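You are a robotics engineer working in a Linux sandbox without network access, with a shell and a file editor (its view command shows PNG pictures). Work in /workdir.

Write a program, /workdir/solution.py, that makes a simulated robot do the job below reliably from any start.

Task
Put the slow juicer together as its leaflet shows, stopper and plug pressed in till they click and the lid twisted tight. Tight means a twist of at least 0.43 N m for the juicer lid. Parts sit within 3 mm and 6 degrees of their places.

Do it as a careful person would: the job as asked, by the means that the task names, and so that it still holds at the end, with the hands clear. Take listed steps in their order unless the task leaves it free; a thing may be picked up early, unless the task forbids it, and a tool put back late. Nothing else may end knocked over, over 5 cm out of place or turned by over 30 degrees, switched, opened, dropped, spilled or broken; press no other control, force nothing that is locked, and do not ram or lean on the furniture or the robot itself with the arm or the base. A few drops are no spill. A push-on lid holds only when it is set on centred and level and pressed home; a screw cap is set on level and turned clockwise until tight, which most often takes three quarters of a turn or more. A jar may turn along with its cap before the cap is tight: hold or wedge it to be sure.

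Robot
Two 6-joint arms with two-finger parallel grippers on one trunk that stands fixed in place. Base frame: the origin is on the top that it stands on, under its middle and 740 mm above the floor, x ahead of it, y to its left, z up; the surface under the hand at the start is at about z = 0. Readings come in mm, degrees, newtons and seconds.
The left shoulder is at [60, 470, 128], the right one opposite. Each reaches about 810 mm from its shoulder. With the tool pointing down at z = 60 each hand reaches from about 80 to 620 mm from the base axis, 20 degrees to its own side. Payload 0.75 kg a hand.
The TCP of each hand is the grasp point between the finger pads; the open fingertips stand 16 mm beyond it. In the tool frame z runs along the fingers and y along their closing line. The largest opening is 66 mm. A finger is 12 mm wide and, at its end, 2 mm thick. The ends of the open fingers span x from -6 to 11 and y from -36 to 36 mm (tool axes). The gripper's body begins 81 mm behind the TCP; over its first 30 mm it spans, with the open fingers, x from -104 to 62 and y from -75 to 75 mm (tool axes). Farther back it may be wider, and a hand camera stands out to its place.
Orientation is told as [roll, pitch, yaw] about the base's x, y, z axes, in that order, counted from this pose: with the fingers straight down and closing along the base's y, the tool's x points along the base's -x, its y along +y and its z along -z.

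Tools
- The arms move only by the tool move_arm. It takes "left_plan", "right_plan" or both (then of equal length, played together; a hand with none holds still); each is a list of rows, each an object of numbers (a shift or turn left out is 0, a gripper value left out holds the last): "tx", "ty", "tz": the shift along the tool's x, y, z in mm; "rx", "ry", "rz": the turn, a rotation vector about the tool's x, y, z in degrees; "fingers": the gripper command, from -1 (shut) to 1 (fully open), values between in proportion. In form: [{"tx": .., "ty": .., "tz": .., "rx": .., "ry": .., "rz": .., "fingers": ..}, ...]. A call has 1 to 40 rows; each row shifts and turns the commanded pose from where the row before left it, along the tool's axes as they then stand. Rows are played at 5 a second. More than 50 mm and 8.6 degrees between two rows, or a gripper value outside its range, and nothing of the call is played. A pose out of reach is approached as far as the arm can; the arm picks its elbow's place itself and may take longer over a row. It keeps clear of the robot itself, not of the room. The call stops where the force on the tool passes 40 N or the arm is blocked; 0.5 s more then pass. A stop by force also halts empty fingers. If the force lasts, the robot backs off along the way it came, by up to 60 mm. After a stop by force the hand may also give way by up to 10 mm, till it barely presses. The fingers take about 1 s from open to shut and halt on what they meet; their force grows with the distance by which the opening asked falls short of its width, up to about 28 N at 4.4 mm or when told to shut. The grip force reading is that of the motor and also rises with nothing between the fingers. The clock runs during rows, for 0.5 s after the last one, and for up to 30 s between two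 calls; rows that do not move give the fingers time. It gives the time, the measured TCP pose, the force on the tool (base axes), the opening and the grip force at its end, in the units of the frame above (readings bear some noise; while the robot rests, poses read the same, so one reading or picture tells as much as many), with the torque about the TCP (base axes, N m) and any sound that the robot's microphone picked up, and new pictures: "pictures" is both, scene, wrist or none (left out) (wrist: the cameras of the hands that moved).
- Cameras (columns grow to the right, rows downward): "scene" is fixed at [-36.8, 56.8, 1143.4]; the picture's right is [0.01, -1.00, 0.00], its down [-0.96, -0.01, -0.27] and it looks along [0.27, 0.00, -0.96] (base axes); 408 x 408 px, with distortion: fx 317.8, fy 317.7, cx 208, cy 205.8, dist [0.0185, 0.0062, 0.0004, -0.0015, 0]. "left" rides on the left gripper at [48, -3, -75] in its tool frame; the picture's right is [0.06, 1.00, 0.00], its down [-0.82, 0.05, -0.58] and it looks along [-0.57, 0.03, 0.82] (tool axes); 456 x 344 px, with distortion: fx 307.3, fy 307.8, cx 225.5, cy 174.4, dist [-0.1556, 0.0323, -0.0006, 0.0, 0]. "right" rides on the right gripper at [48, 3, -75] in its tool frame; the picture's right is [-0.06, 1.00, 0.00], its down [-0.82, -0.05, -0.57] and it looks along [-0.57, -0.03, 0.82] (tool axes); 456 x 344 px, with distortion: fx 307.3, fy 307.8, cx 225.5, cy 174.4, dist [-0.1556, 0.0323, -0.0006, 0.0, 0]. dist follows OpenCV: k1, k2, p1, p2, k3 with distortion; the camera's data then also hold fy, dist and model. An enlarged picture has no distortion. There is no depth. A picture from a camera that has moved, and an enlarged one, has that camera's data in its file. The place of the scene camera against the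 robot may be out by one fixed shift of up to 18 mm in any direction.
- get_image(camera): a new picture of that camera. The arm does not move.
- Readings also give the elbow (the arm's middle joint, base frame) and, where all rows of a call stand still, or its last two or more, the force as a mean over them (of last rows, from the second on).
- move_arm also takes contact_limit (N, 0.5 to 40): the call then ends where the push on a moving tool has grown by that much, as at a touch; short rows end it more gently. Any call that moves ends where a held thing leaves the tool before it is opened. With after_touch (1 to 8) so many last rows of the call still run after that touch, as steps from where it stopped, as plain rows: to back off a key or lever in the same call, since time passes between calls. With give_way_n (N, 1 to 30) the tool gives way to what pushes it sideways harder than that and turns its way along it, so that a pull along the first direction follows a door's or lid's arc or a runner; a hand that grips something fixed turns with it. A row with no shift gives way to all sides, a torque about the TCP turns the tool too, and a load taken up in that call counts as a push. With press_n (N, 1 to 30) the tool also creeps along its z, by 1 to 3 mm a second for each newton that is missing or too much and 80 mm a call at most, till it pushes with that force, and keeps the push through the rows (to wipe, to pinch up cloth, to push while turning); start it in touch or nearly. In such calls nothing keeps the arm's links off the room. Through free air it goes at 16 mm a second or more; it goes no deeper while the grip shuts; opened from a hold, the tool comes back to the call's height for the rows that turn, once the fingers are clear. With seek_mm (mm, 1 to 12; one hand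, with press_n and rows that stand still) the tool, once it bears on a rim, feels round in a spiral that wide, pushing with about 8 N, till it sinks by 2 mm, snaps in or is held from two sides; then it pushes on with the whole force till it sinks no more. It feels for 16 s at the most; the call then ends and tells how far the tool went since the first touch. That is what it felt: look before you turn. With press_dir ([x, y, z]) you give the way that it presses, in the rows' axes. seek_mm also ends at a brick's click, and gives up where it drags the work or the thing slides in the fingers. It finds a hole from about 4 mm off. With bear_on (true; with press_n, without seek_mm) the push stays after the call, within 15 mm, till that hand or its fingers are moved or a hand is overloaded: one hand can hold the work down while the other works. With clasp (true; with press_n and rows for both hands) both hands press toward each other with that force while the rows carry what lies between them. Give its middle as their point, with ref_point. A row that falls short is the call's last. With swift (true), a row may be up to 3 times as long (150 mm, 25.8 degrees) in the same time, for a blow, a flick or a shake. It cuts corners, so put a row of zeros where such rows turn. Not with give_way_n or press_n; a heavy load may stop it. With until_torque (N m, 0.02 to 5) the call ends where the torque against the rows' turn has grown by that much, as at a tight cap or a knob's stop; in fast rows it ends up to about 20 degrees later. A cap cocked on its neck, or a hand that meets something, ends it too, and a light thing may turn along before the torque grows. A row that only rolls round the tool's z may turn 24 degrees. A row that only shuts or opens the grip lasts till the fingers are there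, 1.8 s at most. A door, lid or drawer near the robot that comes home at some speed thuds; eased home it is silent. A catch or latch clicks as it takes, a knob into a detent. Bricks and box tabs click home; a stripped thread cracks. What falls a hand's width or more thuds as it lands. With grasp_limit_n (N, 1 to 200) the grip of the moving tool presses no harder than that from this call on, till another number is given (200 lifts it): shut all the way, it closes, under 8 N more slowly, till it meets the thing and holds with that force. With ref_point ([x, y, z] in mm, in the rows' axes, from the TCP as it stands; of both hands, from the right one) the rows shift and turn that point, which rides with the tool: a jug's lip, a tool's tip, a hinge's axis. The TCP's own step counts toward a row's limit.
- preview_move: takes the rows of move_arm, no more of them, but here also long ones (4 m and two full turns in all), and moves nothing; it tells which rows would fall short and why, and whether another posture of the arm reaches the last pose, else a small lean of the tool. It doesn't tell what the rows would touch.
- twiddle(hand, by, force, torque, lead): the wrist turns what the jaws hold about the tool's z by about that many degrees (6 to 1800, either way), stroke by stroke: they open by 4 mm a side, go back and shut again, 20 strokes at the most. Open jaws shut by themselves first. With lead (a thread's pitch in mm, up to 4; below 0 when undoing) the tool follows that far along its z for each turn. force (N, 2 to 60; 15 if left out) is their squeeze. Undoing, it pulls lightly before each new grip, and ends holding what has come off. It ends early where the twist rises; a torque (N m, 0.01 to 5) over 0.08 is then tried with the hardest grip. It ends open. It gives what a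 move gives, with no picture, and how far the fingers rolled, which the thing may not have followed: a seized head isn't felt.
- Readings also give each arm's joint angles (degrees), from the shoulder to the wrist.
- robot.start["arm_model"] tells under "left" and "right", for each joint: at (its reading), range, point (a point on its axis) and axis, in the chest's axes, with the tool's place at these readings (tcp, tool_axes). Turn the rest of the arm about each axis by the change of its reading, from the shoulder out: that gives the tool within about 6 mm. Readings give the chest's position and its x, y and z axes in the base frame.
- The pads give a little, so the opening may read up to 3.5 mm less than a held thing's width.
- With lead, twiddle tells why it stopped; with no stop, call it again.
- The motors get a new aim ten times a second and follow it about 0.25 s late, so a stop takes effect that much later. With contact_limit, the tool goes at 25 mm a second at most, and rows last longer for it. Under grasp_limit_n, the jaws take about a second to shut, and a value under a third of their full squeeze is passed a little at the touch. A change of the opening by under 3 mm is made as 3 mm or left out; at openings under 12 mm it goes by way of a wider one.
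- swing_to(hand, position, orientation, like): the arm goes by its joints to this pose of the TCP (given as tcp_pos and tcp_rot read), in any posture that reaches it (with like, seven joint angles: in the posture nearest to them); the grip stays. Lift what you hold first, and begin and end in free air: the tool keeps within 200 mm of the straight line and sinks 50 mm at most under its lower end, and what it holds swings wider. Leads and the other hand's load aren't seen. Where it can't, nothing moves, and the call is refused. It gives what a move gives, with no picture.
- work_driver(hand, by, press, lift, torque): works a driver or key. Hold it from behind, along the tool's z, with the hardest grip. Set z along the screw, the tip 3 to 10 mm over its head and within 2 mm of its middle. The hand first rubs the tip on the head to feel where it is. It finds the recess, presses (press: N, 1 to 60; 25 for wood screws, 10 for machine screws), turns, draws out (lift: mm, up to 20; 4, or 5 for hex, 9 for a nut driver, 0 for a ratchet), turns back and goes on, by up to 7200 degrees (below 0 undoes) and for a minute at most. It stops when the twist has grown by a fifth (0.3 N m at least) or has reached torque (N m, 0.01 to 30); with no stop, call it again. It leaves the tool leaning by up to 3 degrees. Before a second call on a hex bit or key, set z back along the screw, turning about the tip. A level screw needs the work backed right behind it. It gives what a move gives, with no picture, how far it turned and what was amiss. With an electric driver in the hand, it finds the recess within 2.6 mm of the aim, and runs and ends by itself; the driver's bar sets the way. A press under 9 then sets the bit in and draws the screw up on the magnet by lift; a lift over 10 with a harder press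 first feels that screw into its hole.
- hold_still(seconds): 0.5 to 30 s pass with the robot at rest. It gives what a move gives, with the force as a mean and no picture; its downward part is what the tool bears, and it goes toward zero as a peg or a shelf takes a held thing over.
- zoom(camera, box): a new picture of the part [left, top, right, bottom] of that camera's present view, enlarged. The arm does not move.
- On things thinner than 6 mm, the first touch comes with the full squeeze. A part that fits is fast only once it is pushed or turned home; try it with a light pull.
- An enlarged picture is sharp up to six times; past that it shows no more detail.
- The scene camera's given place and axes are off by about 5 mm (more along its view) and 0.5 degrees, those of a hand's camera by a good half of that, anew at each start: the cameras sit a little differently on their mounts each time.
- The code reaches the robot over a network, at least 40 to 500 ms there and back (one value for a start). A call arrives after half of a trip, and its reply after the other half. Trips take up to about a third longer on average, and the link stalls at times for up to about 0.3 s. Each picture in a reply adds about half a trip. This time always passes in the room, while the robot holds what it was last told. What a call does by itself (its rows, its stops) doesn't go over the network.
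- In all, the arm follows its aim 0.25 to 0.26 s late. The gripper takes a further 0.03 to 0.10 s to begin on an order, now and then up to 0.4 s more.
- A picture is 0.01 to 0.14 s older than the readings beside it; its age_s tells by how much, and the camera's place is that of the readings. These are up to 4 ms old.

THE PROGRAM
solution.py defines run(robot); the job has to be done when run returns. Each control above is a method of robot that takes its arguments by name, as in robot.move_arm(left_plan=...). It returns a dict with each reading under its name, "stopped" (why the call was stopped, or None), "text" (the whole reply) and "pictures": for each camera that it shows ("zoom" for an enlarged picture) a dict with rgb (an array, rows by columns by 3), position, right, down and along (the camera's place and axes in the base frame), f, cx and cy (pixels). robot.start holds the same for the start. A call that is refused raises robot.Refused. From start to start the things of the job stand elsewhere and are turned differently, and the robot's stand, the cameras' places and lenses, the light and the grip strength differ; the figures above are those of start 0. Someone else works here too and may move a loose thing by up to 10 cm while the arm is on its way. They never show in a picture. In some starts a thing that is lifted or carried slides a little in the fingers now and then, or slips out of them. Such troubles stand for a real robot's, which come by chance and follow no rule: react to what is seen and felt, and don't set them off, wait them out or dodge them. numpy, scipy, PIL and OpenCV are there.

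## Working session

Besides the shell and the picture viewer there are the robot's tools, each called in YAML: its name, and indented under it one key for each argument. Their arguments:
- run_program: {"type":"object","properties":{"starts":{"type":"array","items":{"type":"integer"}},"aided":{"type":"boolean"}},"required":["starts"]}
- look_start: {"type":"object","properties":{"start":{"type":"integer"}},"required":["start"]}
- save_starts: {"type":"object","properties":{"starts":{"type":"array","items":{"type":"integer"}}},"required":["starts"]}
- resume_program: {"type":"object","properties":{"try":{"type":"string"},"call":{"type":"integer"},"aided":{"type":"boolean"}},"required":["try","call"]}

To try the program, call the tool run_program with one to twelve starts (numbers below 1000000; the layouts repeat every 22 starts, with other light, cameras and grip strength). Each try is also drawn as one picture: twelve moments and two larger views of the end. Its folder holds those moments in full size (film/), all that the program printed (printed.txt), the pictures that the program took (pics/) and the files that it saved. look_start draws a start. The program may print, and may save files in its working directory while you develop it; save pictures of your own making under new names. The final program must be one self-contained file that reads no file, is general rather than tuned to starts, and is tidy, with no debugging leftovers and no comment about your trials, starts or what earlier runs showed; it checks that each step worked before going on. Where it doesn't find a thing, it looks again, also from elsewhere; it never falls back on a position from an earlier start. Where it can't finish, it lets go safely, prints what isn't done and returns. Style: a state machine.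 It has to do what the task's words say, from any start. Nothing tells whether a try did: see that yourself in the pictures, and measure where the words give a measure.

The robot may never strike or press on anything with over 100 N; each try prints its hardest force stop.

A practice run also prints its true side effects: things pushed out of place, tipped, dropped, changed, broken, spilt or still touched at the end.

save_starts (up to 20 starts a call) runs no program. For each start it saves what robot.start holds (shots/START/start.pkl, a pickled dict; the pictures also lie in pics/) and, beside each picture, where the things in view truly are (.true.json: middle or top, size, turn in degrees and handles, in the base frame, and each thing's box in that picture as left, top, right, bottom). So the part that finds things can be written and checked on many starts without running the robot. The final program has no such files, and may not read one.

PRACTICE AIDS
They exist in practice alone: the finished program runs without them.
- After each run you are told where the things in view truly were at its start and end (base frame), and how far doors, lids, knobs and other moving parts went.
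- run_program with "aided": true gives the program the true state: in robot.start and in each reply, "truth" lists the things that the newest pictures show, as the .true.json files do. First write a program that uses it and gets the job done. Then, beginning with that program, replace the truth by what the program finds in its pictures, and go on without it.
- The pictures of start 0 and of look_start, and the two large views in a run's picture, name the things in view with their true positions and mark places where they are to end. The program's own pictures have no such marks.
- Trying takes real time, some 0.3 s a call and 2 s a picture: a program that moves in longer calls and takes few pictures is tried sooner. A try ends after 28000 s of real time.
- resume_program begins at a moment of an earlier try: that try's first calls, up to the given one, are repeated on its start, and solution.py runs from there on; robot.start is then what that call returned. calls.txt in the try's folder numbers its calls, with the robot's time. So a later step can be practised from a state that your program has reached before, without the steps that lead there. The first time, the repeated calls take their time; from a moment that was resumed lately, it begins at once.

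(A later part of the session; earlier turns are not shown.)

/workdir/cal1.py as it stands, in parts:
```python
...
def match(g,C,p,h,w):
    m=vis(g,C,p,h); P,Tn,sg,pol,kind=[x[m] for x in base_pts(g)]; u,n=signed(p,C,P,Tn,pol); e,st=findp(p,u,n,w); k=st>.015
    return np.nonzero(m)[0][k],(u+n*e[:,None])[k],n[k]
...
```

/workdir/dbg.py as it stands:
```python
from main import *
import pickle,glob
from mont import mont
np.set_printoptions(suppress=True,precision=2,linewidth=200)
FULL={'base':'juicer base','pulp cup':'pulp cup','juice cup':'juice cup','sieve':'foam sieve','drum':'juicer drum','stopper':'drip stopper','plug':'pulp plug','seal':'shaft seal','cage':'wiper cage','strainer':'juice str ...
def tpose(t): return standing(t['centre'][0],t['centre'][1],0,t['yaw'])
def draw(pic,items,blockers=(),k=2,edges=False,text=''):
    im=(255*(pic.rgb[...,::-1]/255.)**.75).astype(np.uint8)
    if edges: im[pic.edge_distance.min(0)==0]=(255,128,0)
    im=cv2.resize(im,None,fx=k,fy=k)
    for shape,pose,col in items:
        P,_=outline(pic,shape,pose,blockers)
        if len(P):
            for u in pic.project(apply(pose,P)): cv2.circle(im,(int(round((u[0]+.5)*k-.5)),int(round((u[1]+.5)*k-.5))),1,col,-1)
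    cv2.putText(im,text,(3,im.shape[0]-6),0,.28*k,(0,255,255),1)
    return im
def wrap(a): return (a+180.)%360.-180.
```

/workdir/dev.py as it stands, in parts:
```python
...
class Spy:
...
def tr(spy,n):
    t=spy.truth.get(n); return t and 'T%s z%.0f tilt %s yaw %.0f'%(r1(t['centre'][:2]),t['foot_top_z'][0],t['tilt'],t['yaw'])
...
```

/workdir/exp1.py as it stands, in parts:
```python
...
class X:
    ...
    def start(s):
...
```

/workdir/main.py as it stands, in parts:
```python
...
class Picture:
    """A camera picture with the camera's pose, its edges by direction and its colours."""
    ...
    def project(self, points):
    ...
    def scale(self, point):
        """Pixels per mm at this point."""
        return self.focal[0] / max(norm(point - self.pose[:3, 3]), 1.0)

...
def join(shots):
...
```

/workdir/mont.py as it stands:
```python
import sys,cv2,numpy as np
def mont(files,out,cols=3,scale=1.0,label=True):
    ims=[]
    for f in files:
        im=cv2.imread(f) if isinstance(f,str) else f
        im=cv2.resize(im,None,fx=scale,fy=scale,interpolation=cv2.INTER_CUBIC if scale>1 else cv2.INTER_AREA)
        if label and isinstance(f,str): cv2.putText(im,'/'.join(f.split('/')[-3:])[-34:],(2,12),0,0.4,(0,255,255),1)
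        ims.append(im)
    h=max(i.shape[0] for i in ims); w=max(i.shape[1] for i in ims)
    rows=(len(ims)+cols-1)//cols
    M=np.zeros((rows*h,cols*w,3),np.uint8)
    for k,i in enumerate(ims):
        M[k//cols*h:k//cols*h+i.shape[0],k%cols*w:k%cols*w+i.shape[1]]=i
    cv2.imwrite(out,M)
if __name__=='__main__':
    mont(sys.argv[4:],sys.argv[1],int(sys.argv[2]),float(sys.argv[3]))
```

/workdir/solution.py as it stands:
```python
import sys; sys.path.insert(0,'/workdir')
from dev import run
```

View /workdir/runs/026_start6/film.png

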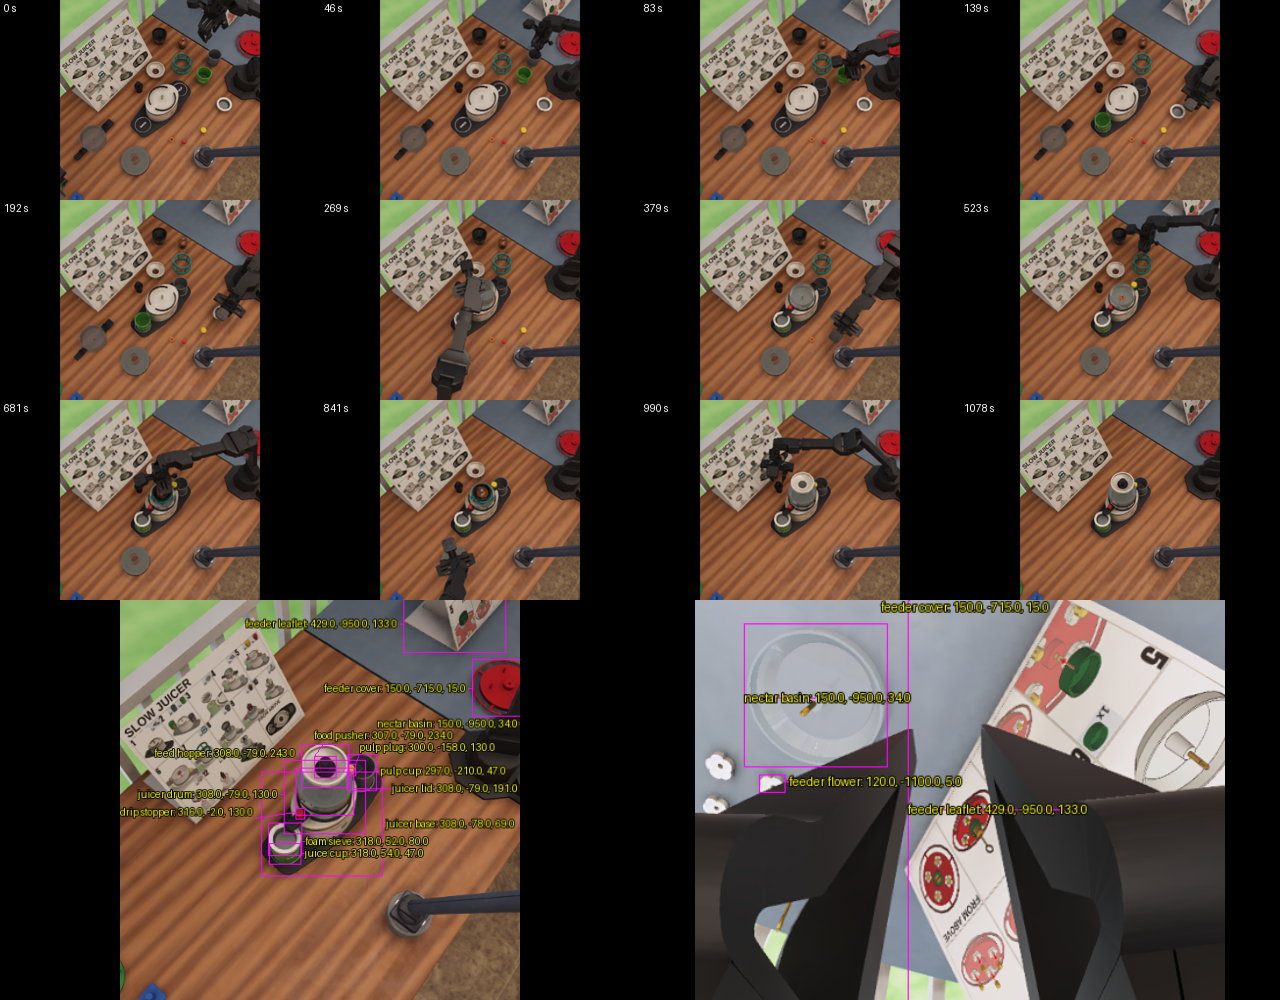

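```bash
cd /workdir; cat > brief.py <<'E'
import sys,re
for d in sys.argv[1:]:
    print('#####',d)
    L=open(d+'/log.txt').read().split('\n'); out=[]; cur=''
    for l in L:
        m=re.match(r'\s+hold sup ([\d.]+) seen [\d.]+ k ([\d.]+) n (\d+) \[(.*?)\] open ([\d.]+) tilt ([\d.]+) at \[(.*?)\] z([-\d.]+) (?:T\[(.*?)\] z([-\d.]+) tilt (\d+))?',l)
        if m:
            v=[float(x) for x in m[4].split()]; e=[a-b for a,b in zip(map(float,m[7].split()+[m[8]]),map(float,m[9].split()+[m[10]]))] if m[9] else [0]
            if float(m[1])>.6 and max(map(abs,v[:3]))<3 and max(map(abs,v[3:]))<5 and max(map(abs,e))<3.2: cur+=' h'; continue
            cur+=' H(%s %s e%s t%s)'%(m[1],m[4],[round(x) for x in e],m[11]); continue
        m=re.match(r'\s+look (.*?) (FAILED)? sup ([\d.]+) seen [\d.]+ col ([\d.]+) \[.*?\] at \[(.*?)\] z([-\d.]+) tilt ([\d.]+) (?:T\[(.*?)\] z([-\d.]+) tilt (\d+))?',l)
        if m:
            e=[a-b for a,b in zip(map(float,m[5].split()+[m[6]]),map(float,m[8].split()+[m[9]]))] if m[8] else [0]
            if not m[2] and float(m[3])>.62 and max(map(abs,e))<2.5 and float(m[7])<3: cur+=' l'; continue
            cur+=' L(%s%s e%s t%s/%s)'%(m[2] or '',m[3],[round(x) for x in e],m[7],m[10]); continue
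        m=re.match(r'\s+\[\d+\] come_down +([-\d.]+) foot \[(.*?)\] tilt ([\d.]+)',l)
        if m: cur+=' d' if float(m[1])<1.5 and max(abs(float(x)) for x in m[2].split()[:2])<1.5 else ' D(%s t%s)'%(m[2],m[3]); continue
        m=re.match(r'\s+\[\d+\] come_down \[(.*?)\]',l)
        if m: cur+=' g' if max(abs(float(x)) for x in m[1].split())<2 else ' G(%s)'%m[1]; continue
        m=re.match(r'\s+\[\d+\] press (\d+) tips \[.*? ([-\d.]+)\]',l)
        if m: cur+=' p%s:%s'%(m[1],m[2]); continue
        m=re.match(r'\s+\[\d+\] roll ([-\d]+) ([-\d.]+)',l)
        if m: cur+=' r'+m[2]; continue
        m=re.match(r'\s+\[(\d+)\] MOVED (.*?) \[(.*?)\] \[(.*?)\] (\d+)',l)
        if m:
            e=[float(b)-float(a) for a,b in zip(m[3].split(),m[4].split())]
            if max(map(abs,e))>3.5 or int(m[5])>3: cur+=' MOVED[%s](%s %s t%s)'%(m[1],m[2],[round(x) for x in e],m[5])
            continue
        if 'spouts' in l: cur+=' s'+l.split()[2]; continue
        if 'bear_down' in l: cur+=' b'; continue
        if ' sink ' in l or 'find True missing []'==l.strip(): continue
        if l.startswith('==') or l.startswith('END'): out.append(cur); cur=re.sub(r' real \d+','',l); continue
        if out and out[-1].startswith('') and cur.startswith('END'): cur+=' |'+re.sub(r'\.0| tilt 0| yaw \S+','',l.strip()); continue
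        cur+=' '+re.sub(r' t \d+ real \d+| None','',l.strip())
    print('\n'.join(out+[cur]))
E
python brief.py runs/026_start{4,7,8} | cut -c1-900
```

```text
##### runs/026_start4
 > survey call 0 find False missing [] > calibrate call 11 > survey call 11
== pulp cup right lean 0 cost 0.0   call 18 t 15 l g h h d l
== juice cup right lean 10 cost 0.3   call 46 t 80 l g h h d l
== sieve right lean 10 cost 0.6   call 81 t 128 l g MOVED[92](sieve [-2, -3, 3] t5) H(0.79 2.4 -0.3 3.6 -4.4 1.2 3.8 e[3, 0, 8] t11) h d MOVED[107](sieve [1, 2, -6] t0) l
== drum left lean 10 cost 0.5   call 110 t 172 l g h h d l
== stopper left lean 20 cost 2.7   call 149 t 234 l G(-0.0 0.2 -2.8) h h s0.83 d p10:11.6 p14:11.4 [182] snap p18:10.7 l
== plug right lean 30 cost 2.5   call 188 t 291 l g h h s0.89 MOVED[214](stopper [0, -1, 4] t1) D(1.1 3.1 4.5 t2.1) MOVED[216](stopper [0, 0, -4] t0) H(0.67 -0.9 0.1 -0.4 0.3 13.2 -0.3 e[2, 2, 2] t13) D(-0.5 2.1 0.6 t1.3) p10:14.2 [234] snap p14:13.7 l
== sieve left lean 0 cost 0.9  TOUCHUP call 240 t 374 l
== seal right lean 10 cost 4.1   call 243 t 388 l g h h d p10:11.1 l > push_seal call 282 G(-0.1 0.4 2.1) l
== cage right lean 0 cost 3.9   call 302 t 487 l g h h d l
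== strainer right lean 0 cost 2.9   call 349 t 549 l G(-0.5 0.1 -3.0) h h d MOVED[386](cage [3, -3, 5] t7) MOVED[386](strainer [4, -3, 2] t4) MOVED[387](cage [-3, 2, -5] t0) l
== auger right lean 0 cost 0.0   call 389 t 609 MOVED[390](auger [55, 29, 0] t0) MOVED[391](auger [9, 4, 0] t0) L(FAILED0.08 e[-66, -38, -2] t0.1/0) TROUBLE approach the auger is not where it was > recover call 391 > survey call 391 MOVED[392](auger [25, 13, 0] t0) auger 0.58 at [564.8 -415.7] z0.0 tilt 0 T[564.0 -419.0] z0 tilt 0 yaw 180
== auger right lean 0 cost 0.0   call 400 t 625 l g h h D(0.1 0.2 13.8 t3.3) b b b b b b h D(-0.2 1.2 13.5 t2.3) b b b l
== lid left lean 30 cost 2.5   call 474 t 736 L(0.60 e[1, -1, 2] t0.1/0) g H(0.55 0.1 -0.0 -0.1 0.1 -0.8 -0.1 e[0, 0, 2] t0) H(0.50 0.0 -0.0 -0.0 0.1 0.1 -0.0 e[0, 0, 3] t1) D(2.9 -5.9 0.5 t6.1) l > tighten call 533 g MOVED[550](stopper [4, 0, 0] t0) MOVED[550](plug [-4, -1, 0] t0) r0.55 r0.64 r0.72 r0.25 L(0.42 e[0, 0, 0] t0.0/0)
== hopper right lean 0 cost 0.1   call 573 t 888 l g h h d l
== pusher right lean 20 cost 1.4   call 608 t 937 l g h h d l
== pulp cup right lean 20 cost 1.0  TOUCHUP call 660 t 1005 l
== sieve left lean 0 cost 0.9  TOUCHUP call 662 t 1011 l
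END t 1035 calls 667 |base T[289 -67] z0 |pulp cup T[295 -199] z12 |juice cup T[281 64] z12 |sieve T[280 64] z68 |drum T[289 -68] z105 |stopper T[287 10] z119 |plug T[291 -147] z119 |seal T[289 -68] z110 tilt 1 |cage T[289 -69] z110 |strainer T[289 -68] z110 |auger T[288 -68] z120 tilt 1 |lid T[289 -68] z145 |hopper T[289 -67] z225 |pusher T[288 -68] z194 |
##### runs/026_start7
 > survey call 0 find False missing [] > calibrate call 11 > survey call 11
== pulp cup right lean 0 cost 0.0   call 18 t 16 l g h h d l
== juice cup right lean 20 cost 1.4   call 46 t 83 l g h h D(0.2 1.6 -0.1 t1.1) l
== sieve right lean 20 cost 1.8   call 86 t 139 l g MOVED[97](sieve [-2, -2, 2] t4) H(0.87 2.0 0.4 3.8 -3.5 -0.3 -0.1 e[0, 4, 4] t6) h d MOVED[110](sieve [1, 0, -4] t0) l
== drum left lean 10 cost 0.8   call 113 t 182 l g h H(0.64 0.4 0.1 0.3 -0.1 0.2 -0.6 e[0, 0, 4] t2) d l
== stopper left lean 30 cost 3.3   call 158 t 253 l g h h s0.79 d p10:14.6 p14:14.5 p18:14.5 [190] snap l > click call 195 G(0.1 -2.1 3.4) MOVED[209](sieve [-2, -1, 0] t4) l
== plug right lean 10 cost 2.9   call 211 t 332 l g h h s0.75 [239] snap d l
== sieve left lean 0 cost 0.9  TOUCHUP call 244 t 398 L(0.85 e[0, 1, 3] t3.6/4) g H(0.77 -0.1 0.6 3.8 0.8 -2.6 -3.3 e[1, -3, 6] t4) d l
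== seal right lean 10 cost 1.9   call 271 t 443 l g h h d p10:19.5 p14:18.6 p18:10.4 l > push_seal call 310 G(-0.5 0.1 13.1) p12:17.9 p16:17.6 MOVED[331](seal [0, 0, -9] t2) p20:8.9 l
== cage right lean 0 cost 4.1   call 337 t 559 l g h h d l
== strainer right lean 20 cost 3.8   call 381 t 620 l g h h d l
== auger right lean 10 cost 0.3   call 428 t 685 l g h h D(0.5 1.6 14.7 t3.4) b b b b b h D(-0.3 2.0 15.2 t3.6) b L(0.87 e[0, -2, 3] t0.8/1)
== lid left lean 30 cost 2.7   call 515 t 802 L(0.56 e[2, 0, 0] t0.1/0) g H(0.53 -0.2 0.3 -0.1 0.0 -0.5 0.0 e[3, 0, 1] t0) H(0.49 0.0 0.0 0.0 0.0 -0.0 -0.0 e[0, 0, 3] t1) d L(0.54 e[0, -1, 0] t0.1/0) > tighten call 548 TROUBLE tighten the right arm does not reach there > recover call 549 > survey call 549
== lid right lean 20 cost 1.0   call 558 t 875 L(0.51 e[0, 0, 0] t0.2/0) > tighten call 561 TROUBLE tighten the right arm does not reach there > recover call 561 > survey call 563
== lid right lean 20 cost 1.0   call 572 t 905 L(0.49 e[0, 0, 0] t0.1/0) > tighten call 575 TROUBLE tighten the right arm does not reach there > recover call 575 > survey call 575
== lid right lean 20 cost 1.0   call 583 t 928 L(0.49 e[0, 0, 0] t0.1/0) > tighten call 585 TROUBLE tighten the right arm does not reach there > recover call 585 > survey call 587
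== lid right lean 20 cost 1.0   call 596 t 956 L(0.53 e[0, 0, 0] t0.1/0) > tighten call 599 TROUBLE tighten the right arm does not reach there > recover call 599 > survey call 601
== lid right lean 20 cost 1.0   call 610 t 986 L(0.51 e[0, 0, 0] t0.2/0) > tighten call 613 TROUBLE tighten the right arm does not reach there > recover call 613 > survey call 615
== lid right lean 20 cost 1.0   call 623 t 1013 L(0.51 e[0, 0, 0] t0.1/0) > tighten call 625 TROUBLE tighten the right arm does not reach there > recover call 625 > survey call 627
== lid right lean 20 cost 1.0   call 636 t 1041 L(0.49 e[0, 0, 0] t0.1/0) > tighten call 639 TROUBLE tighten the right arm does not reach there > recover call 639 > survey call 641
== lid right lean 20 cost 1.0   call 650 t 1071 L(0.48 e[0, 0, 0] t0.1/0) > tighten call 653 TROUBLE tighten the right arm does not reach there > give_up call 653
END t 1094 calls 655 |base T[348 -46] z0 |pulp cup T[355 -179] z12 |juice cup T[340 88] z12 |sieve T[340 88] z68 |drum T[348 -46] z105 |stopper T[344 32] z119 |plug T[352 -125] z119 |seal T[349 -46] z110 |cage T[348 -47] z110 |strainer T[348 -46] z110 |auger T[348 -46] z119 |lid T[348 -46] z148 |hopper T[515 -206] z0 |pusher T[203 36] z0 |
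##### runs/026_start8
 > survey call 0 find False missing [] > calibrate call 11 off [-1.0 -0.3] yaw -0.6 [-0.4 0.3 -0.4 3.3 0.3 1.7 1.2 -4.1 -1.9 0.4 -0.1 -0.3 -1.5 0.8 4.2 -0.2 0.2 0.2] [0.5 -0.2 0.0 0.0 0.2 0.3 -7.4 -4.3 -0.9 -0.1 0.2 0.3 0.1 1.7 1.8 -0.1 0.0 0.0] > survey call 56
== pulp cup right lean 0 cost 0.0   call 64 t 207 l g h h d l
== juice cup right lean 10 cost 0.4   call 98 t 260 l g h h d l
== sieve right lean 10 cost 0.8   call 128 t 304 l g MOVED[140](sieve [-2, -3, 3] t5) H(0.60 -0.4 0.7 0.8 -8.7 -1.3 3.9 e[1, 2, 10] t14) H(0.91 -1.6 -0.2 -0.5 -0.7 3.4 3.8 e[2, 1, 6] t6) D(1.0 2.3 1.1 t1.8) MOVED[162](juice cup [-4, -2, 4] t8) MOVED[162](sieve [-5, -3, 0] t9) MOVED[163](juice cup [2, 1, -4] t0) MOVED[163](sieve [7, 2, -5] t0) l
== drum left lean 20 cost 1.1   call 165 t 358 l g MOVED[180](drum [-3, 4, 0] t0) H(0.88 0.4 0.5 -1.0 0.5 -0.7 5.4 e[-1, 0, 3] t1) H(0.79 0.1 -0.1 0.6 -0.0 0.1 0.0 e[0, 0, 3] t2) d L(0.71 e[-1, 0, 3] t1.1/0)
== stopper left lean 20 cost 3.8   call 211 t 430 l g h h s1.00 d [237] snap p10:11.6 l
== plug right lean 10 cost 0.3   call 243 t 489 l g h h s0.70 [276] snap d l
== sieve left lean 0 cost 0.6  TOUCHUP call 281 t 549 l
== seal right lean 0 cost 1.3   call 284 t 565 l g h h d p10:18.4 p14:14.7 p18:3.3 l > push_seal call 320 G(0.6 -0.3 5.1) p12:12.0 p16:11.8 p20:11.4 p23:10.4 l
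== cage right lean 0 cost 4.0   call 347 t 673 l g h h d l
== strainer right lean 0 cost 2.8   call 391 t 732 l g h h d l
== auger right lean 0 cost 0.0   call 434 t 795 l g h h D(0.6 -0.0 13.8 t3.7) b l
== lid right lean 30 cost 2.3   call 498 t 881 L(0.58 e[2, 1, 0] t0.1/0) g H(0.45 -0.4 0.4 0.0 0.1 -0.4 -0.1 e[1, 1, 1] t1) H(0.45 0.0 -0.1 -0.0 -0.0 0.1 0.0 e[0, 0, 2] t2) d L(0.58 e[1, 0, 0] t0.2/0) > tighten call 535 g r0.22 r0.26 r0.28 r0.41 r0.21 r0.24 r0.32 r0.42 r0.46 r0.54 r0.64 r0.71 r0.25 L(0.50 e[0, 0, 0] t0.2/0)
== hopper right lean 10 cost 0.3   call 577 t 990 l g h h d l
== pusher right lean 20 cost 1.3   call 611 t 1038 l g h h d l
== pulp cup right lean 10 cost 1.0  TOUCHUP call 657 t 1103 l
== sieve left lean 0 cost 0.5  TOUCHUP call 659 t 1109 l
END t 1132 calls 664 |base T[320 -70] z0 |pulp cup T[320 -202] z12 |juice cup T[319 62] z12 |sieve T[320 64] z68 |drum T[320 -70] z105 |stopper T[321 8] z119 |plug T[318 -149] z119 |seal T[320 -69] z111 |cage T[318 -70] z110 |strainer T[320 -69] z110 |auger T[320 -70] z120 |lid T[320 -70] z145 |hopper T[319 -70] z225 |pusher T[319 -71] z194 |
```

```bash
cd /workdir; awk '/^== auger/,/^== hopper/' runs/026_start4/log.txt | cut -c1-230; echo; awk '/^== sieve right/,/^== drum/' runs/026_start8/log.txt | cut -c1-230; awk '/^== stopper/,/^== plug/' runs/026_start7/log.txt | cut -c1-230;  awk '/^== plug/,/^== sieve/' runs/026_start4/log.txt | cut -c1-230
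```

```text
== auger right lean 0 cost 0.0   call 389 t 609 real 625
    [390] MOVED auger [475.0 -465.0 35.0] [530.0 -436.0 35.0] 0
    [391] MOVED auger [530.0 -436.0 35.0] [539.0 -432.0 35.0] 0
  look auger FAILED sup 0.08 seen 0.67 col 0.43 [-3.4 -7.4 -2.0] at [473.0 -470.1] z-2.0 tilt 0.1 T[539.0 -432.0] z0 tilt 0 yaw 180
 TROUBLE approach the auger is not where it was
 > recover call 391 t 615 real 628
 > survey call 391 t 615 real 628
    [392] MOVED auger [539.0 -432.0 35.0] [564.0 -419.0 35.0] 0
  find True missing [] 
    auger 0.58 at [564.8 -415.7] z0.0 tilt 0 T[564.0 -419.0] z0 tilt 0 yaw 180
== auger right lean 0 cost 0.0   call 400 t 625 real 645
  look auger  sup 0.89 seen 0.67 col 0.62 [-0.2 -1.9 -2.2] at [564.7 -418.0] z-2.2 tilt 0.6 T[564.0 -419.0] z0 tilt 0 yaw 180
   [410] come_down [-0.2 -0.5 0.3] P -0 1 1 1 1
  hold sup 0.85 seen 0.51 k 1.00 n 1 [0.1 -0.6 -0.3 -0.0 -0.7 -0.7] open 12.7 tilt 0.3 at [562.5 -419.2] z23.3 T[561.0 -420.0] z25 tilt 1 yaw 180
  hold sup 0.84 seen 0.50 k 1.00 n 1 [0.3 -0.1 -0.3 -0.5 -1.2 -0.6] open 12.7 tilt 0.5 at [288.2 -68.3] z190.9 T[287.0 -69.0] z191 tilt 1 yaw -133
   [439] come_down  13.8 foot [0.1 0.2 13.8] tilt 3.3 [5.2 10.1 20.6] 12.7 P -25 -26 -25 -21 -23 -24 -25 -23 -23 -24 -24 -24 -23 -19 -18 -13 -6 -5 -1 4 8
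   [440] bear_down (6, 6) 0.9 foot [-1.2 -2.1 12.8] tilt 3.1 [3.3 7.5 18.4] 12.7 P 
   [441] bear_down (6, 6) 0.6 foot [-2.4 -5.2 12.2] tilt 2.9 [5.9 10.7 21.6] 12.7 P 
   [442] bear_down (6, 6) -0.1 foot [-2.6 -8.0 12.3] tilt 2.9 [6.9 12.3 22.7] 13.0 P 
   [443] bear_down (6, 6) 0.6 foot [-2.4 -11.0 11.7] tilt 2.8 [8.1 12.6 22.0] 13.0 P 
    [444] MOVED strainer [289.0 -67.0 143.0] [289.0 -69.0 143.0] 1
   [444] bear_down (6, 6) 0.2 foot [-1.3 -13.5 11.5] tilt 2.5 [8.6 12.8 20.9] 13.0 P 
    [445] MOVED cage [289.0 -68.0 138.0] [289.0 -70.0 138.0] 0
   [445] bear_down (6, 6) 0.8 foot [0.1 -16.4 10.7] tilt 2.5 [8.3 13.2 20.4] 13.0 P 
   [447] sink  13.5 foot [-0.0 -1.5 13.5] tilt 1.0 [-7.1 -15.9 0.8] 13.0 P 13
  hold sup 0.87 seen 0.32 k 1.00 n 1 [0.0 -0.0 0.0 0.5 -2.7 0.1] open 13.0 tilt 2.9 at [286.8 -69.9] z147.2 T[286.0 -70.0] z147 tilt 3 yaw -113
   [463] come_down  13.5 foot [-0.2 1.2 13.5] tilt 2.3 [8.1 13.7 20.1] 13.0 P -4 -5 -8 -3 -1 1 4 7
   [464] bear_down (6, 6) 0.3 foot [-0.9 -0.3 13.2] tilt 2.2 [9.6 14.4 21.9] 13.0 P 
   [465] bear_down (6, 6) 0.4 foot [-1.0 -0.9 12.9] tilt 2.2 [8.7 14.7 20.7] 13.0 P 
   [466] bear_down (6, 6) 2.5 foot [-0.8 -1.6 10.4] tilt 2.1 [10.7 15.9 19.9] 13.0 P 
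   [469] sink  -0.5 foot [0.2 -1.0 -0.5] tilt 0.2 [1.6 2.6 5.3] 13.0 P 2 -0
  look auger  sup 0.92 seen 0.66 col 0.52 [1.4 -0.4 1.2] at [290.1 -67.8] z120.2 tilt 0.7 T[289.0 -67.0] z119 tilt 1 yaw -96
== lid left lean 30 cost 2.5   call 474 t 736 real 822
  look lid  sup 0.60 seen 0.79 col 0.81 [1.4 0.4 1.5] at [191.7 238.2] z1.5 tilt 0.1 T[191.0 239.0] z0 tilt 0 yaw -87
   [487] come_down [0.1 0.4 -0.5] P -9 -5 -10 -6 0 -4 -10 -5
  hold sup 0.55 seen 0.72 k 1.00 n 1 [0.1 -0.0 -0.1 0.1 -0.8 -0.1] open 42.0 tilt 0.2 at [189.6 241.1] z26.7 T[190.0 241.0] z25 tilt 0 yaw -87
  hold sup 0.50 seen 0.72 k 1.00 n 1 [0.0 -0.0 -0.0 0.1 0.1 -0.0] open 42.0 tilt 1.4 at [289.7 -68.9] z170.6 T[290.0 -69.0] z168 tilt 1 yaw -114
    [516] MOVED cage [289.0 -70.0 138.0] [289.0 -68.0 138.0] 0
    [516] MOVED strainer [289.0 -69.0 143.0] [289.0 -67.0 143.0] 0
    [516] MOVED stopper [283.0 9.0 130.0] [283.0 11.0 130.0] 0
    [516] MOVED plug [294.0 -148.0 131.0] [294.0 -145.0 130.0] 0
    [522] MOVED drum [289.0 -68.0 130.0] [289.0 -66.0 130.0] 0
    [526] MOVED plug [294.0 -145.0 130.0] [294.0 -145.0 132.0] 1
   [528] come_down  0.5 foot [2.9 -5.9 0.5] tilt 6.1 [11.5 -21.1 24.3] 41.5 P -27 -25 -22 -21 -23 -22 -20 -20 -17 -15 -14 -14 -9 -7 -5 -5 -3 -4 -3 -1 1 3 3 3 4 4 5 7
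    [530] MOVED plug [294.0 -145.0 132.0] [294.0 -145.0 130.0] 0
  look lid  sup 0.64 seen 0.71 col 0.81 [0.1 0.1 2.9] at [289.1 -66.9] z148.2 tilt 0.1 T[289.0 -66.0] z148 tilt 0 yaw -115
 > tighten call 533 t 821 real 954
   [548] come_down [-0.2 0.3 0.4] P -23 -22 -22 -22 -21 -20 -16 -17 -17
    [550] MOVED stopper [283.0 11.0 130.0] [287.0 11.0 130.0] 0
    [550] MOVED plug [294.0 -145.0 130.0] [290.0 -146.0 130.0] 0
    [550] MOVED lid [288.0 -66.0 194.0] [289.0 -68.0 194.0] 0
    [551] MOVED drum [289.0 -66.0 130.0] [289.0 -68.0 130.0] 0
    [555] MOVED stopper [287.0 11.0 130.0] [287.0 10.0 132.0] 1
    [556] MOVED cage [289.0 -68.0 138.0] [289.0 -70.0 138.0] 1
    [556] MOVED strainer [289.0 -67.0 143.0] [289.0 -69.0 143.0] 1
    [563] MOVED lid [289.0 -68.0 194.0] [288.0 -68.0 192.0] 1
   [564] roll 12 0.55 q6 29 T[288.0 -69.0] z145 tilt 1 yaw 77
   [565] roll 3 0.64 q6 31 T[288.0 -69.0] z145 tilt 1 yaw 76
   [566] roll 3 0.72 q6 34 T[288.0 -68.0] z145 tilt 1 yaw 74
   [567] roll -1 0.25 q6 34 T[288.0 -68.0] z145 tilt 1 yaw 74
    [568] MOVED stopper [287.0 10.0 132.0] [287.0 10.0 130.0] 0
  look lid  sup 0.42 seen 0.85 col 0.73 [0.2 -1.0 -3.2] at [289.3 -67.9] z145.0 tilt 0.0 T[289.0 -68.0] z145 tilt 0 yaw 74
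== hopper right lean 0 cost 0.1   call 573 t 888 real 1046

== sieve right lean 10 cost 0.8   call 128 t 304 real 264
  look sieve  sup 0.94 seen 0.46 col 0.71 [-0.4 1.5 -0.3] at [161.2 -209.5] z-0.3 tilt 0.2 T[161.0 -211.0] z0 tilt 0 yaw -107
   [139] come_down [0.4 -0.5 -0.9] P -16 -16 -15 -14 -13 -16 -15
    [140] MOVED sieve [161.0 -211.0 12.0] [159.0 -214.0 15.0] 5
  hold sup 0.60 seen 0.25 k 0.64 n 5 [-0.4 0.7 0.8 -8.7 -1.3 3.9] open 5.9 tilt 9.1 at [159.3 -209.3] z20.5 T[158.0 -211.0] z10 tilt 14 yaw -114
  hold sup 0.91 seen 0.26 k 0.64 n 5 [-1.6 -0.2 -0.5 -0.7 3.4 3.8] open 5.9 tilt 4.0 at [320.8 59.6] z95.5 T[319.0 59.0] z90 tilt 6 yaw -82
    [159] MOVED juice cup [320.0 61.0 47.0] [321.0 63.0 47.0] 0
   [160] come_down  1.1 foot [1.0 2.3 1.1] tilt 1.8 [2.5 10.2 19.7] 5.7 P -20 -18 -15 -13 -10 -7 -4 -2 0 3 3 4 5 6 8
    [162] MOVED juice cup [321.0 63.0 47.0] [317.0 61.0 51.0] 8
    [162] MOVED sieve [320.0 63.0 85.0] [315.0 60.0 85.0] 9
    [163] MOVED juice cup [317.0 61.0 51.0] [319.0 62.0 47.0] 0
    [163] MOVED sieve [315.0 60.0 85.0] [322.0 62.0 80.0] 0
  look sieve  sup 0.92 seen 0.45 col 0.75 [1.9 0.2 -0.5] at [322.3 62.0] z67.5 tilt 0.3 T[322.0 62.0] z68 tilt 0 yaw -83
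== drum left lean 20 cost 1.1   call 165 t 358 real 321
== stopper left lean 30 cost 3.3   call 158 t 253 real 250
  look stopper  sup 0.77 seen 0.78 col 0.47 [0.7 -1.2 -1.2] at [230.5 -187.9] z-1.2 tilt 0.2 T[231.0 -187.0] z0 tilt 0 yaw -174
   [168] come_down [-0.4 -0.2 -0.7] P -11 -9 -7 -4 -3 -2
  hold sup 0.83 seen 0.48 k 0.93 n 3 [-0.5 0.6 0.2 0.4 -0.8 -0.4] open 17.5 tilt 0.4 at [230.7 -185.8] z22.0 T[231.0 -185.0] z23 tilt 1 yaw -173
  hold sup 0.78 seen 0.48 k 0.93 n 3 [-0.2 0.1 0.3 -0.2 0.0 0.4] open 17.5 tilt 0.4 at [344.7 32.7] z168.8 T[344.0 35.0] z170 tilt 1 yaw 174
     spouts sup 0.79 seen 0.39 [-0.1 0.1] yaw 0.0 T[348.0 -46.0] z105 tilt 0 yaw -87
   [186] come_down  0.6 foot [0.2 -1.0 0.6] tilt 0.6 [-1.9 -0.6 3.4] 18.2 P -8 -5 -4 -5 -4 -2 -2
   [187] press 10 tips [0.4 -1.1 14.6] elbow 93 [3.7 -3.6 15.6] 18.2
   [188] press 14 tips [0.4 -1.1 14.5] elbow 93 [2.8 -4.5 19.6] 18.2
   [189] press 18 tips [0.9 -2.1 14.5] elbow 94 [3.1 -2.6 24.5] 18.2
    [190] snap None
  look stopper  sup 0.65 seen 0.78 col 0.46 [0.0 -0.2 0.1] at [344.0 31.7] z119.1 tilt 1.0 T[344.0 32.0] z119 tilt 0 yaw 175
 > click call 195 t 311 real 312
    [202] MOVED drum [348.0 -45.0 130.0] [348.0 -47.0 130.0] 0
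   [206] come_down [0.1 -2.1 3.4] P -4 -2 -1 -3 -2 2 3 6 9
    [208] MOVED sieve [339.0 85.0 80.0] [337.0 84.0 82.0] 2
    [209] MOVED sieve [337.0 84.0 82.0] [335.0 83.0 82.0] 4
    [209] MOVED drum [348.0 -47.0 130.0] [348.0 -45.0 130.0] 0
  look stopper  sup 0.72 seen 0.82 col 0.50 [0.2 -0.2 -0.2] at [344.0 31.6] z119.0 tilt 0.2 T[344.0 32.0] z119 tilt 0 yaw 175
== plug right lean 10 cost 2.9   call 211 t 332 real 336
== plug right lean 30 cost 2.5   call 188 t 291 real 298
  look plug  sup 0.94 seen 0.77 col 0.51 [1.2 -0.6 -0.8] at [488.5 20.5] z-0.8 tilt 0.2 T[487.0 20.0] z0 tilt 0 yaw 94
   [198] come_down [0.5 -0.5 -1.0] P -3 -4 -3 -4
    [199] MOVED plug [487.0 20.0 11.0] [489.0 20.0 11.0] 0
  hold sup 0.81 seen 0.49 k 1.00 n 3 [-1.4 -0.7 1.7 -0.0 -0.4 -0.0] open 25.2 tilt 0.4 at [488.2 21.5] z23.1 T[486.0 20.0] z25 tilt 1 yaw 95
  hold sup 0.72 seen 0.49 k 1.00 n 3 [-0.1 0.0 0.2 0.1 0.1 -0.1] open 25.2 tilt 1.0 at [293.4 -145.4] z164.2 T[292.0 -148.0] z165 tilt 1 yaw 129
     spouts sup 0.89 seen 0.25 [0.3 -0.7] yaw 1.4 T[289.0 -68.0] z105 tilt 0 yaw -86
    [214] MOVED drum [289.0 -68.0 130.0] [289.0 -68.0 132.0] 1
    [214] MOVED stopper [283.0 10.0 130.0] [283.0 9.0 134.0] 1
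   [215] come_down  4.5 foot [1.1 3.1 4.5] tilt 2.1 [2.4 7.0 20.9] 26.2 P -7 -6 -7 -5 -3 -0 2 5 9
    [216] MOVED drum [289.0 -68.0 132.0] [289.0 -69.0 130.0] 0
    [216] MOVED stopper [283.0 9.0 134.0] [283.0 9.0 130.0] 0
  hold sup 0.67 seen 0.51 k 1.00 n 6 [-0.9 0.1 -0.4 0.3 13.2 -0.3] open 26.2 tilt 11.9 at [295.6 -146.7] z136.3 T[294.0 -149.0] z134 tilt 13 yaw 132
    [226] MOVED stopper [283.0 9.0 130.0] [284.0 9.0 132.0] 1
   [232] come_down  0.6 foot [-0.5 2.1 0.6] tilt 1.3 [3.2 12.5 14.3] 26.2 P -15 -6 -3 1 4 4 4
   [233] press 10 tips [-0.8 1.1 14.2] elbow 127 [2.7 11.2 17.1] 26.2
    [234] snap None
   [234] press 14 tips [-0.5 1.1 13.7] elbow 128 [0.8 9.5 19.4] 26.2
    [236] MOVED drum [289.0 -69.0 130.0] [289.0 -69.0 132.0] 1
    [237] MOVED drum [289.0 -69.0 132.0] [289.0 -68.0 130.0] 0
    [237] MOVED stopper [284.0 9.0 132.0] [283.0 9.0 130.0] 0
  look plug  sup 0.78 seen 0.72 col 0.34 [-0.0 0.8 -0.1] at [295.4 -146.7] z118.9 tilt 0.1 T[295.0 -147.0] z119 tilt 0 yaw 131
== sieve left lean 0 cost 0.9  TOUCHUP call 240 t 374 real 387
```

```bash
cd /workdir; python mont.py tmp/m.png 3 0.5 runs/026_start8/d*sieve_hold* runs/026_start4/d*sieve_hold* runs/026_start6/d01[5-9]*sieve_hold*
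```

```text
(no output)
```

View /workdir/tmp/m.png

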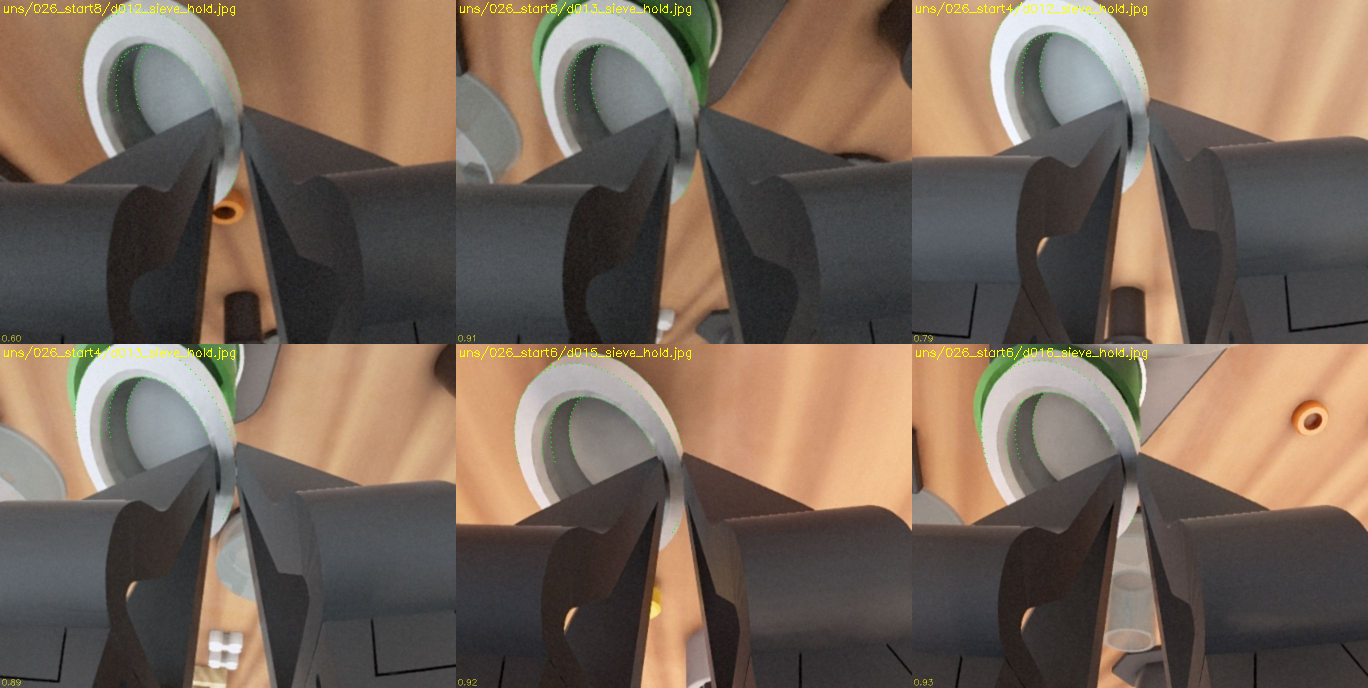

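```bash
cd /workdir; sed -n '203,213p' runs/026_start7/calls.txt | cut -c1-420; cp solution.py tmp/sol_dev.py; cat > exp8.py <<'E'
from dev import *
def run(robot):
    spy=Spy(robot); whole=spy.start['pictures']['scene']; v=Picture(whole)
    def shot(tag):
        p=np.array([342,60,110.]); c=v.project(p); h=110*v.scale(p)
        z=spy.zoom(camera='scene',box=np.r_[c-h,c+h].tolist())['pictures']['zoom']; cv2.imwrite(tag+'.png',z['rgb'][...,::-1])
        cv2.imwrite(tag+'r.png',spy.get_image(camera='right')['pictures']['right']['rgb'][...,::-1])
    def show(t): print(t,*[tr(spy,n) for n in('sieve','juice cup','drum','base')])
    show('start')
    cv2.imwrite('left.png',spy.start['pictures']['left']['rgb'][...,::-1])
    shot('a')
    for k in range(6):
        spy.hold_still(seconds=1); show('hold')
    shot('b')
E
echo "import sys; sys.path.insert(0,'/workdir')
from exp8 import run" > solution.py
```

```text
203 321.4 s move_arm
204 322.7 s move_arm
205 324.0 s move_arm
206 325.3 s move_arm
207 327.5 s move_arm
208 328.6 s move_arm
209 330.6 s move_arm
210 332.3 s move_arm
211 332.5 s get_image
212 340.8 s move_arm
213 349.9 s move_arm
```

resume_program:
  try: "026_start7"
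  call: 206
  aided: true

```text
start 7: the program ran to its end; ended at 337 s after 13 calls; force stops 0; side effects: sj stopper is still touched; picture: runs/027_start7/film.png
truly, at the start (base frame, mm): juicer base middle [348.0, -46.0, 69.0], turned -87.0 degrees; juice cup middle [297.0, -338.0, 35.0], turned -91.0 degrees; pulp cup middle [313.0, -457.0, 35.0], turned -117.0 degrees; foam sieve middle [108.0, -203.0, 12.0], turned 71.0 degrees; juicer drum middle [515.0, 170.0, 25.0], turned -87.0 degrees; shaft seal middle [128.0, 64.0, 5.0], turned -92.0 degrees; wiper cage middle [478.0, -370.0, 28.0], turned -91.0 degrees; juice strainer middle [521.0, -48.0, 33.0], turned 21.0 degrees; juicer auger middle [618.0, -402.0, 35.0], turned 68.0 degrees; feed hopper middle [515.0, -206.0, 18.0], turned -76.0 degrees; food pusher middle [203.0, 36.0, 40.0], turned 2.0 degrees; drip stopper middle [231.0, -187.0, 11.0], turned -174.0 degrees; pulp plug middle [226.0, 107.0, 11.0], turned -62.0 degrees; juicer lid middle [343.0, 314.0, 46.0], turned 128.0 degrees; juicer leaflet middle [688.0, -57.0, 133.0], turned -90.0 degrees
truly, at the end (base frame, mm): juicer base middle [348.0, -46.0, 69.0], turned -87.0 degrees; juice cup middle [338.0, 86.0, 47.0], turned -73.0 degrees; pulp cup middle [355.0, -179.0, 47.0], turned -83.0 degrees; foam sieve middle [338.0, 87.0, 80.0], turned 43.0 degrees; juicer drum middle [348.0, -47.0, 130.0], turned -87.0 degrees; shaft seal middle [128.0, 64.0, 5.0], turned -92.0 degrees; wiper cage middle [478.0, -370.0, 28.0], turned -91.0 degrees; juice strainer middle [521.0, -48.0, 33.0], turned 21.0 degrees; juicer auger middle [618.0, -402.0, 35.0], turned 68.0 degrees; feed hopper middle [515.0, -206.0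, 18.0], turned -76.0 degrees; food pusher middle [203.0, 36.0, 40.0], turned 2.0 degrees; drip stopper middle [344.0, 31.0, 130.0], turned 174.0 degrees; pulp plug middle [226.0, 107.0, 11.0], turned -62.0 degrees; juicer lid middle [343.0, 314.0, 46.0], turned 128.0 degrees; feeder cover middle [200.0, -715.0, 15.0], turned -90.0 degrees; nectar basin middle [200.0, -950.0, 34.0], turned -90.0 degrees
start T[338.0 87.0] z68 tilt 0 yaw 43 T[338.0 86.0] z12 tilt 0 yaw -73 T[348.0 -47.0] z105 tilt 0 yaw -87 T[348.0 -46.0] z0 tilt 0 yaw -87
hold T[338.0 87.0] z68 tilt 0 yaw 43 T[338.0 86.0] z12 tilt 0 yaw -73 T[348.0 -47.0] z105 tilt 0 yaw -87 T[348.0 -46.0] z0 tilt 0 yaw -87
hold T[338.0 87.0] z68 tilt 0 yaw 43 T[338.0 86.0] z12 tilt 0 yaw -73 T[348.0 -47.0] z105 tilt 0 yaw -87 T[348.0 -46.0] z0 tilt 0 yaw -87
hold T[338.0 87.0] z68 tilt 0 yaw 43 T[338.0 86.0] z12 tilt 0 yaw -73 T[348.0 -47.0] z105 tilt 0 yaw -87 T[348.0 -46.0] z0 tilt 0 yaw -87
hold T[338.0 87.0] z68 tilt 0 yaw 43 T[338.0 86.0] z12 tilt 0 yaw -73 T[348.0 -47.0] z105 tilt 0 yaw -87 T[348.0 -46.0] z0 tilt 0 yaw -87
hold T[338.0 87.0] z68 tilt 0 yaw 43 T[338.0 86.0] z12 tilt 0 yaw -73 T[348.0 -47.0] z105 tilt 0 yaw -87 T[348.0 -46.0] z0 tilt 0 yaw -87
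hold T[338.0 87.0] z68 tilt 0 yaw 43 T[338.0 86.0] z12 tilt 0 yaw -73 T[348.0 -47.0] z105 tilt 0 yaw -87 T[348.0 -46.0] z0 tilt 0 yaw -87
```

```bash
cd /workdir; ls runs/027_start7; python mont.py tmp/m.png 3 1 runs/027_start7/a.png runs/027_start7/left.png runs/027_start7/ar.png
```

```text
a.png
ar.png
b.png
br.png
calls.txt
film
film.png
left.png
log.txt
pics
printed.txt
solution.py
```

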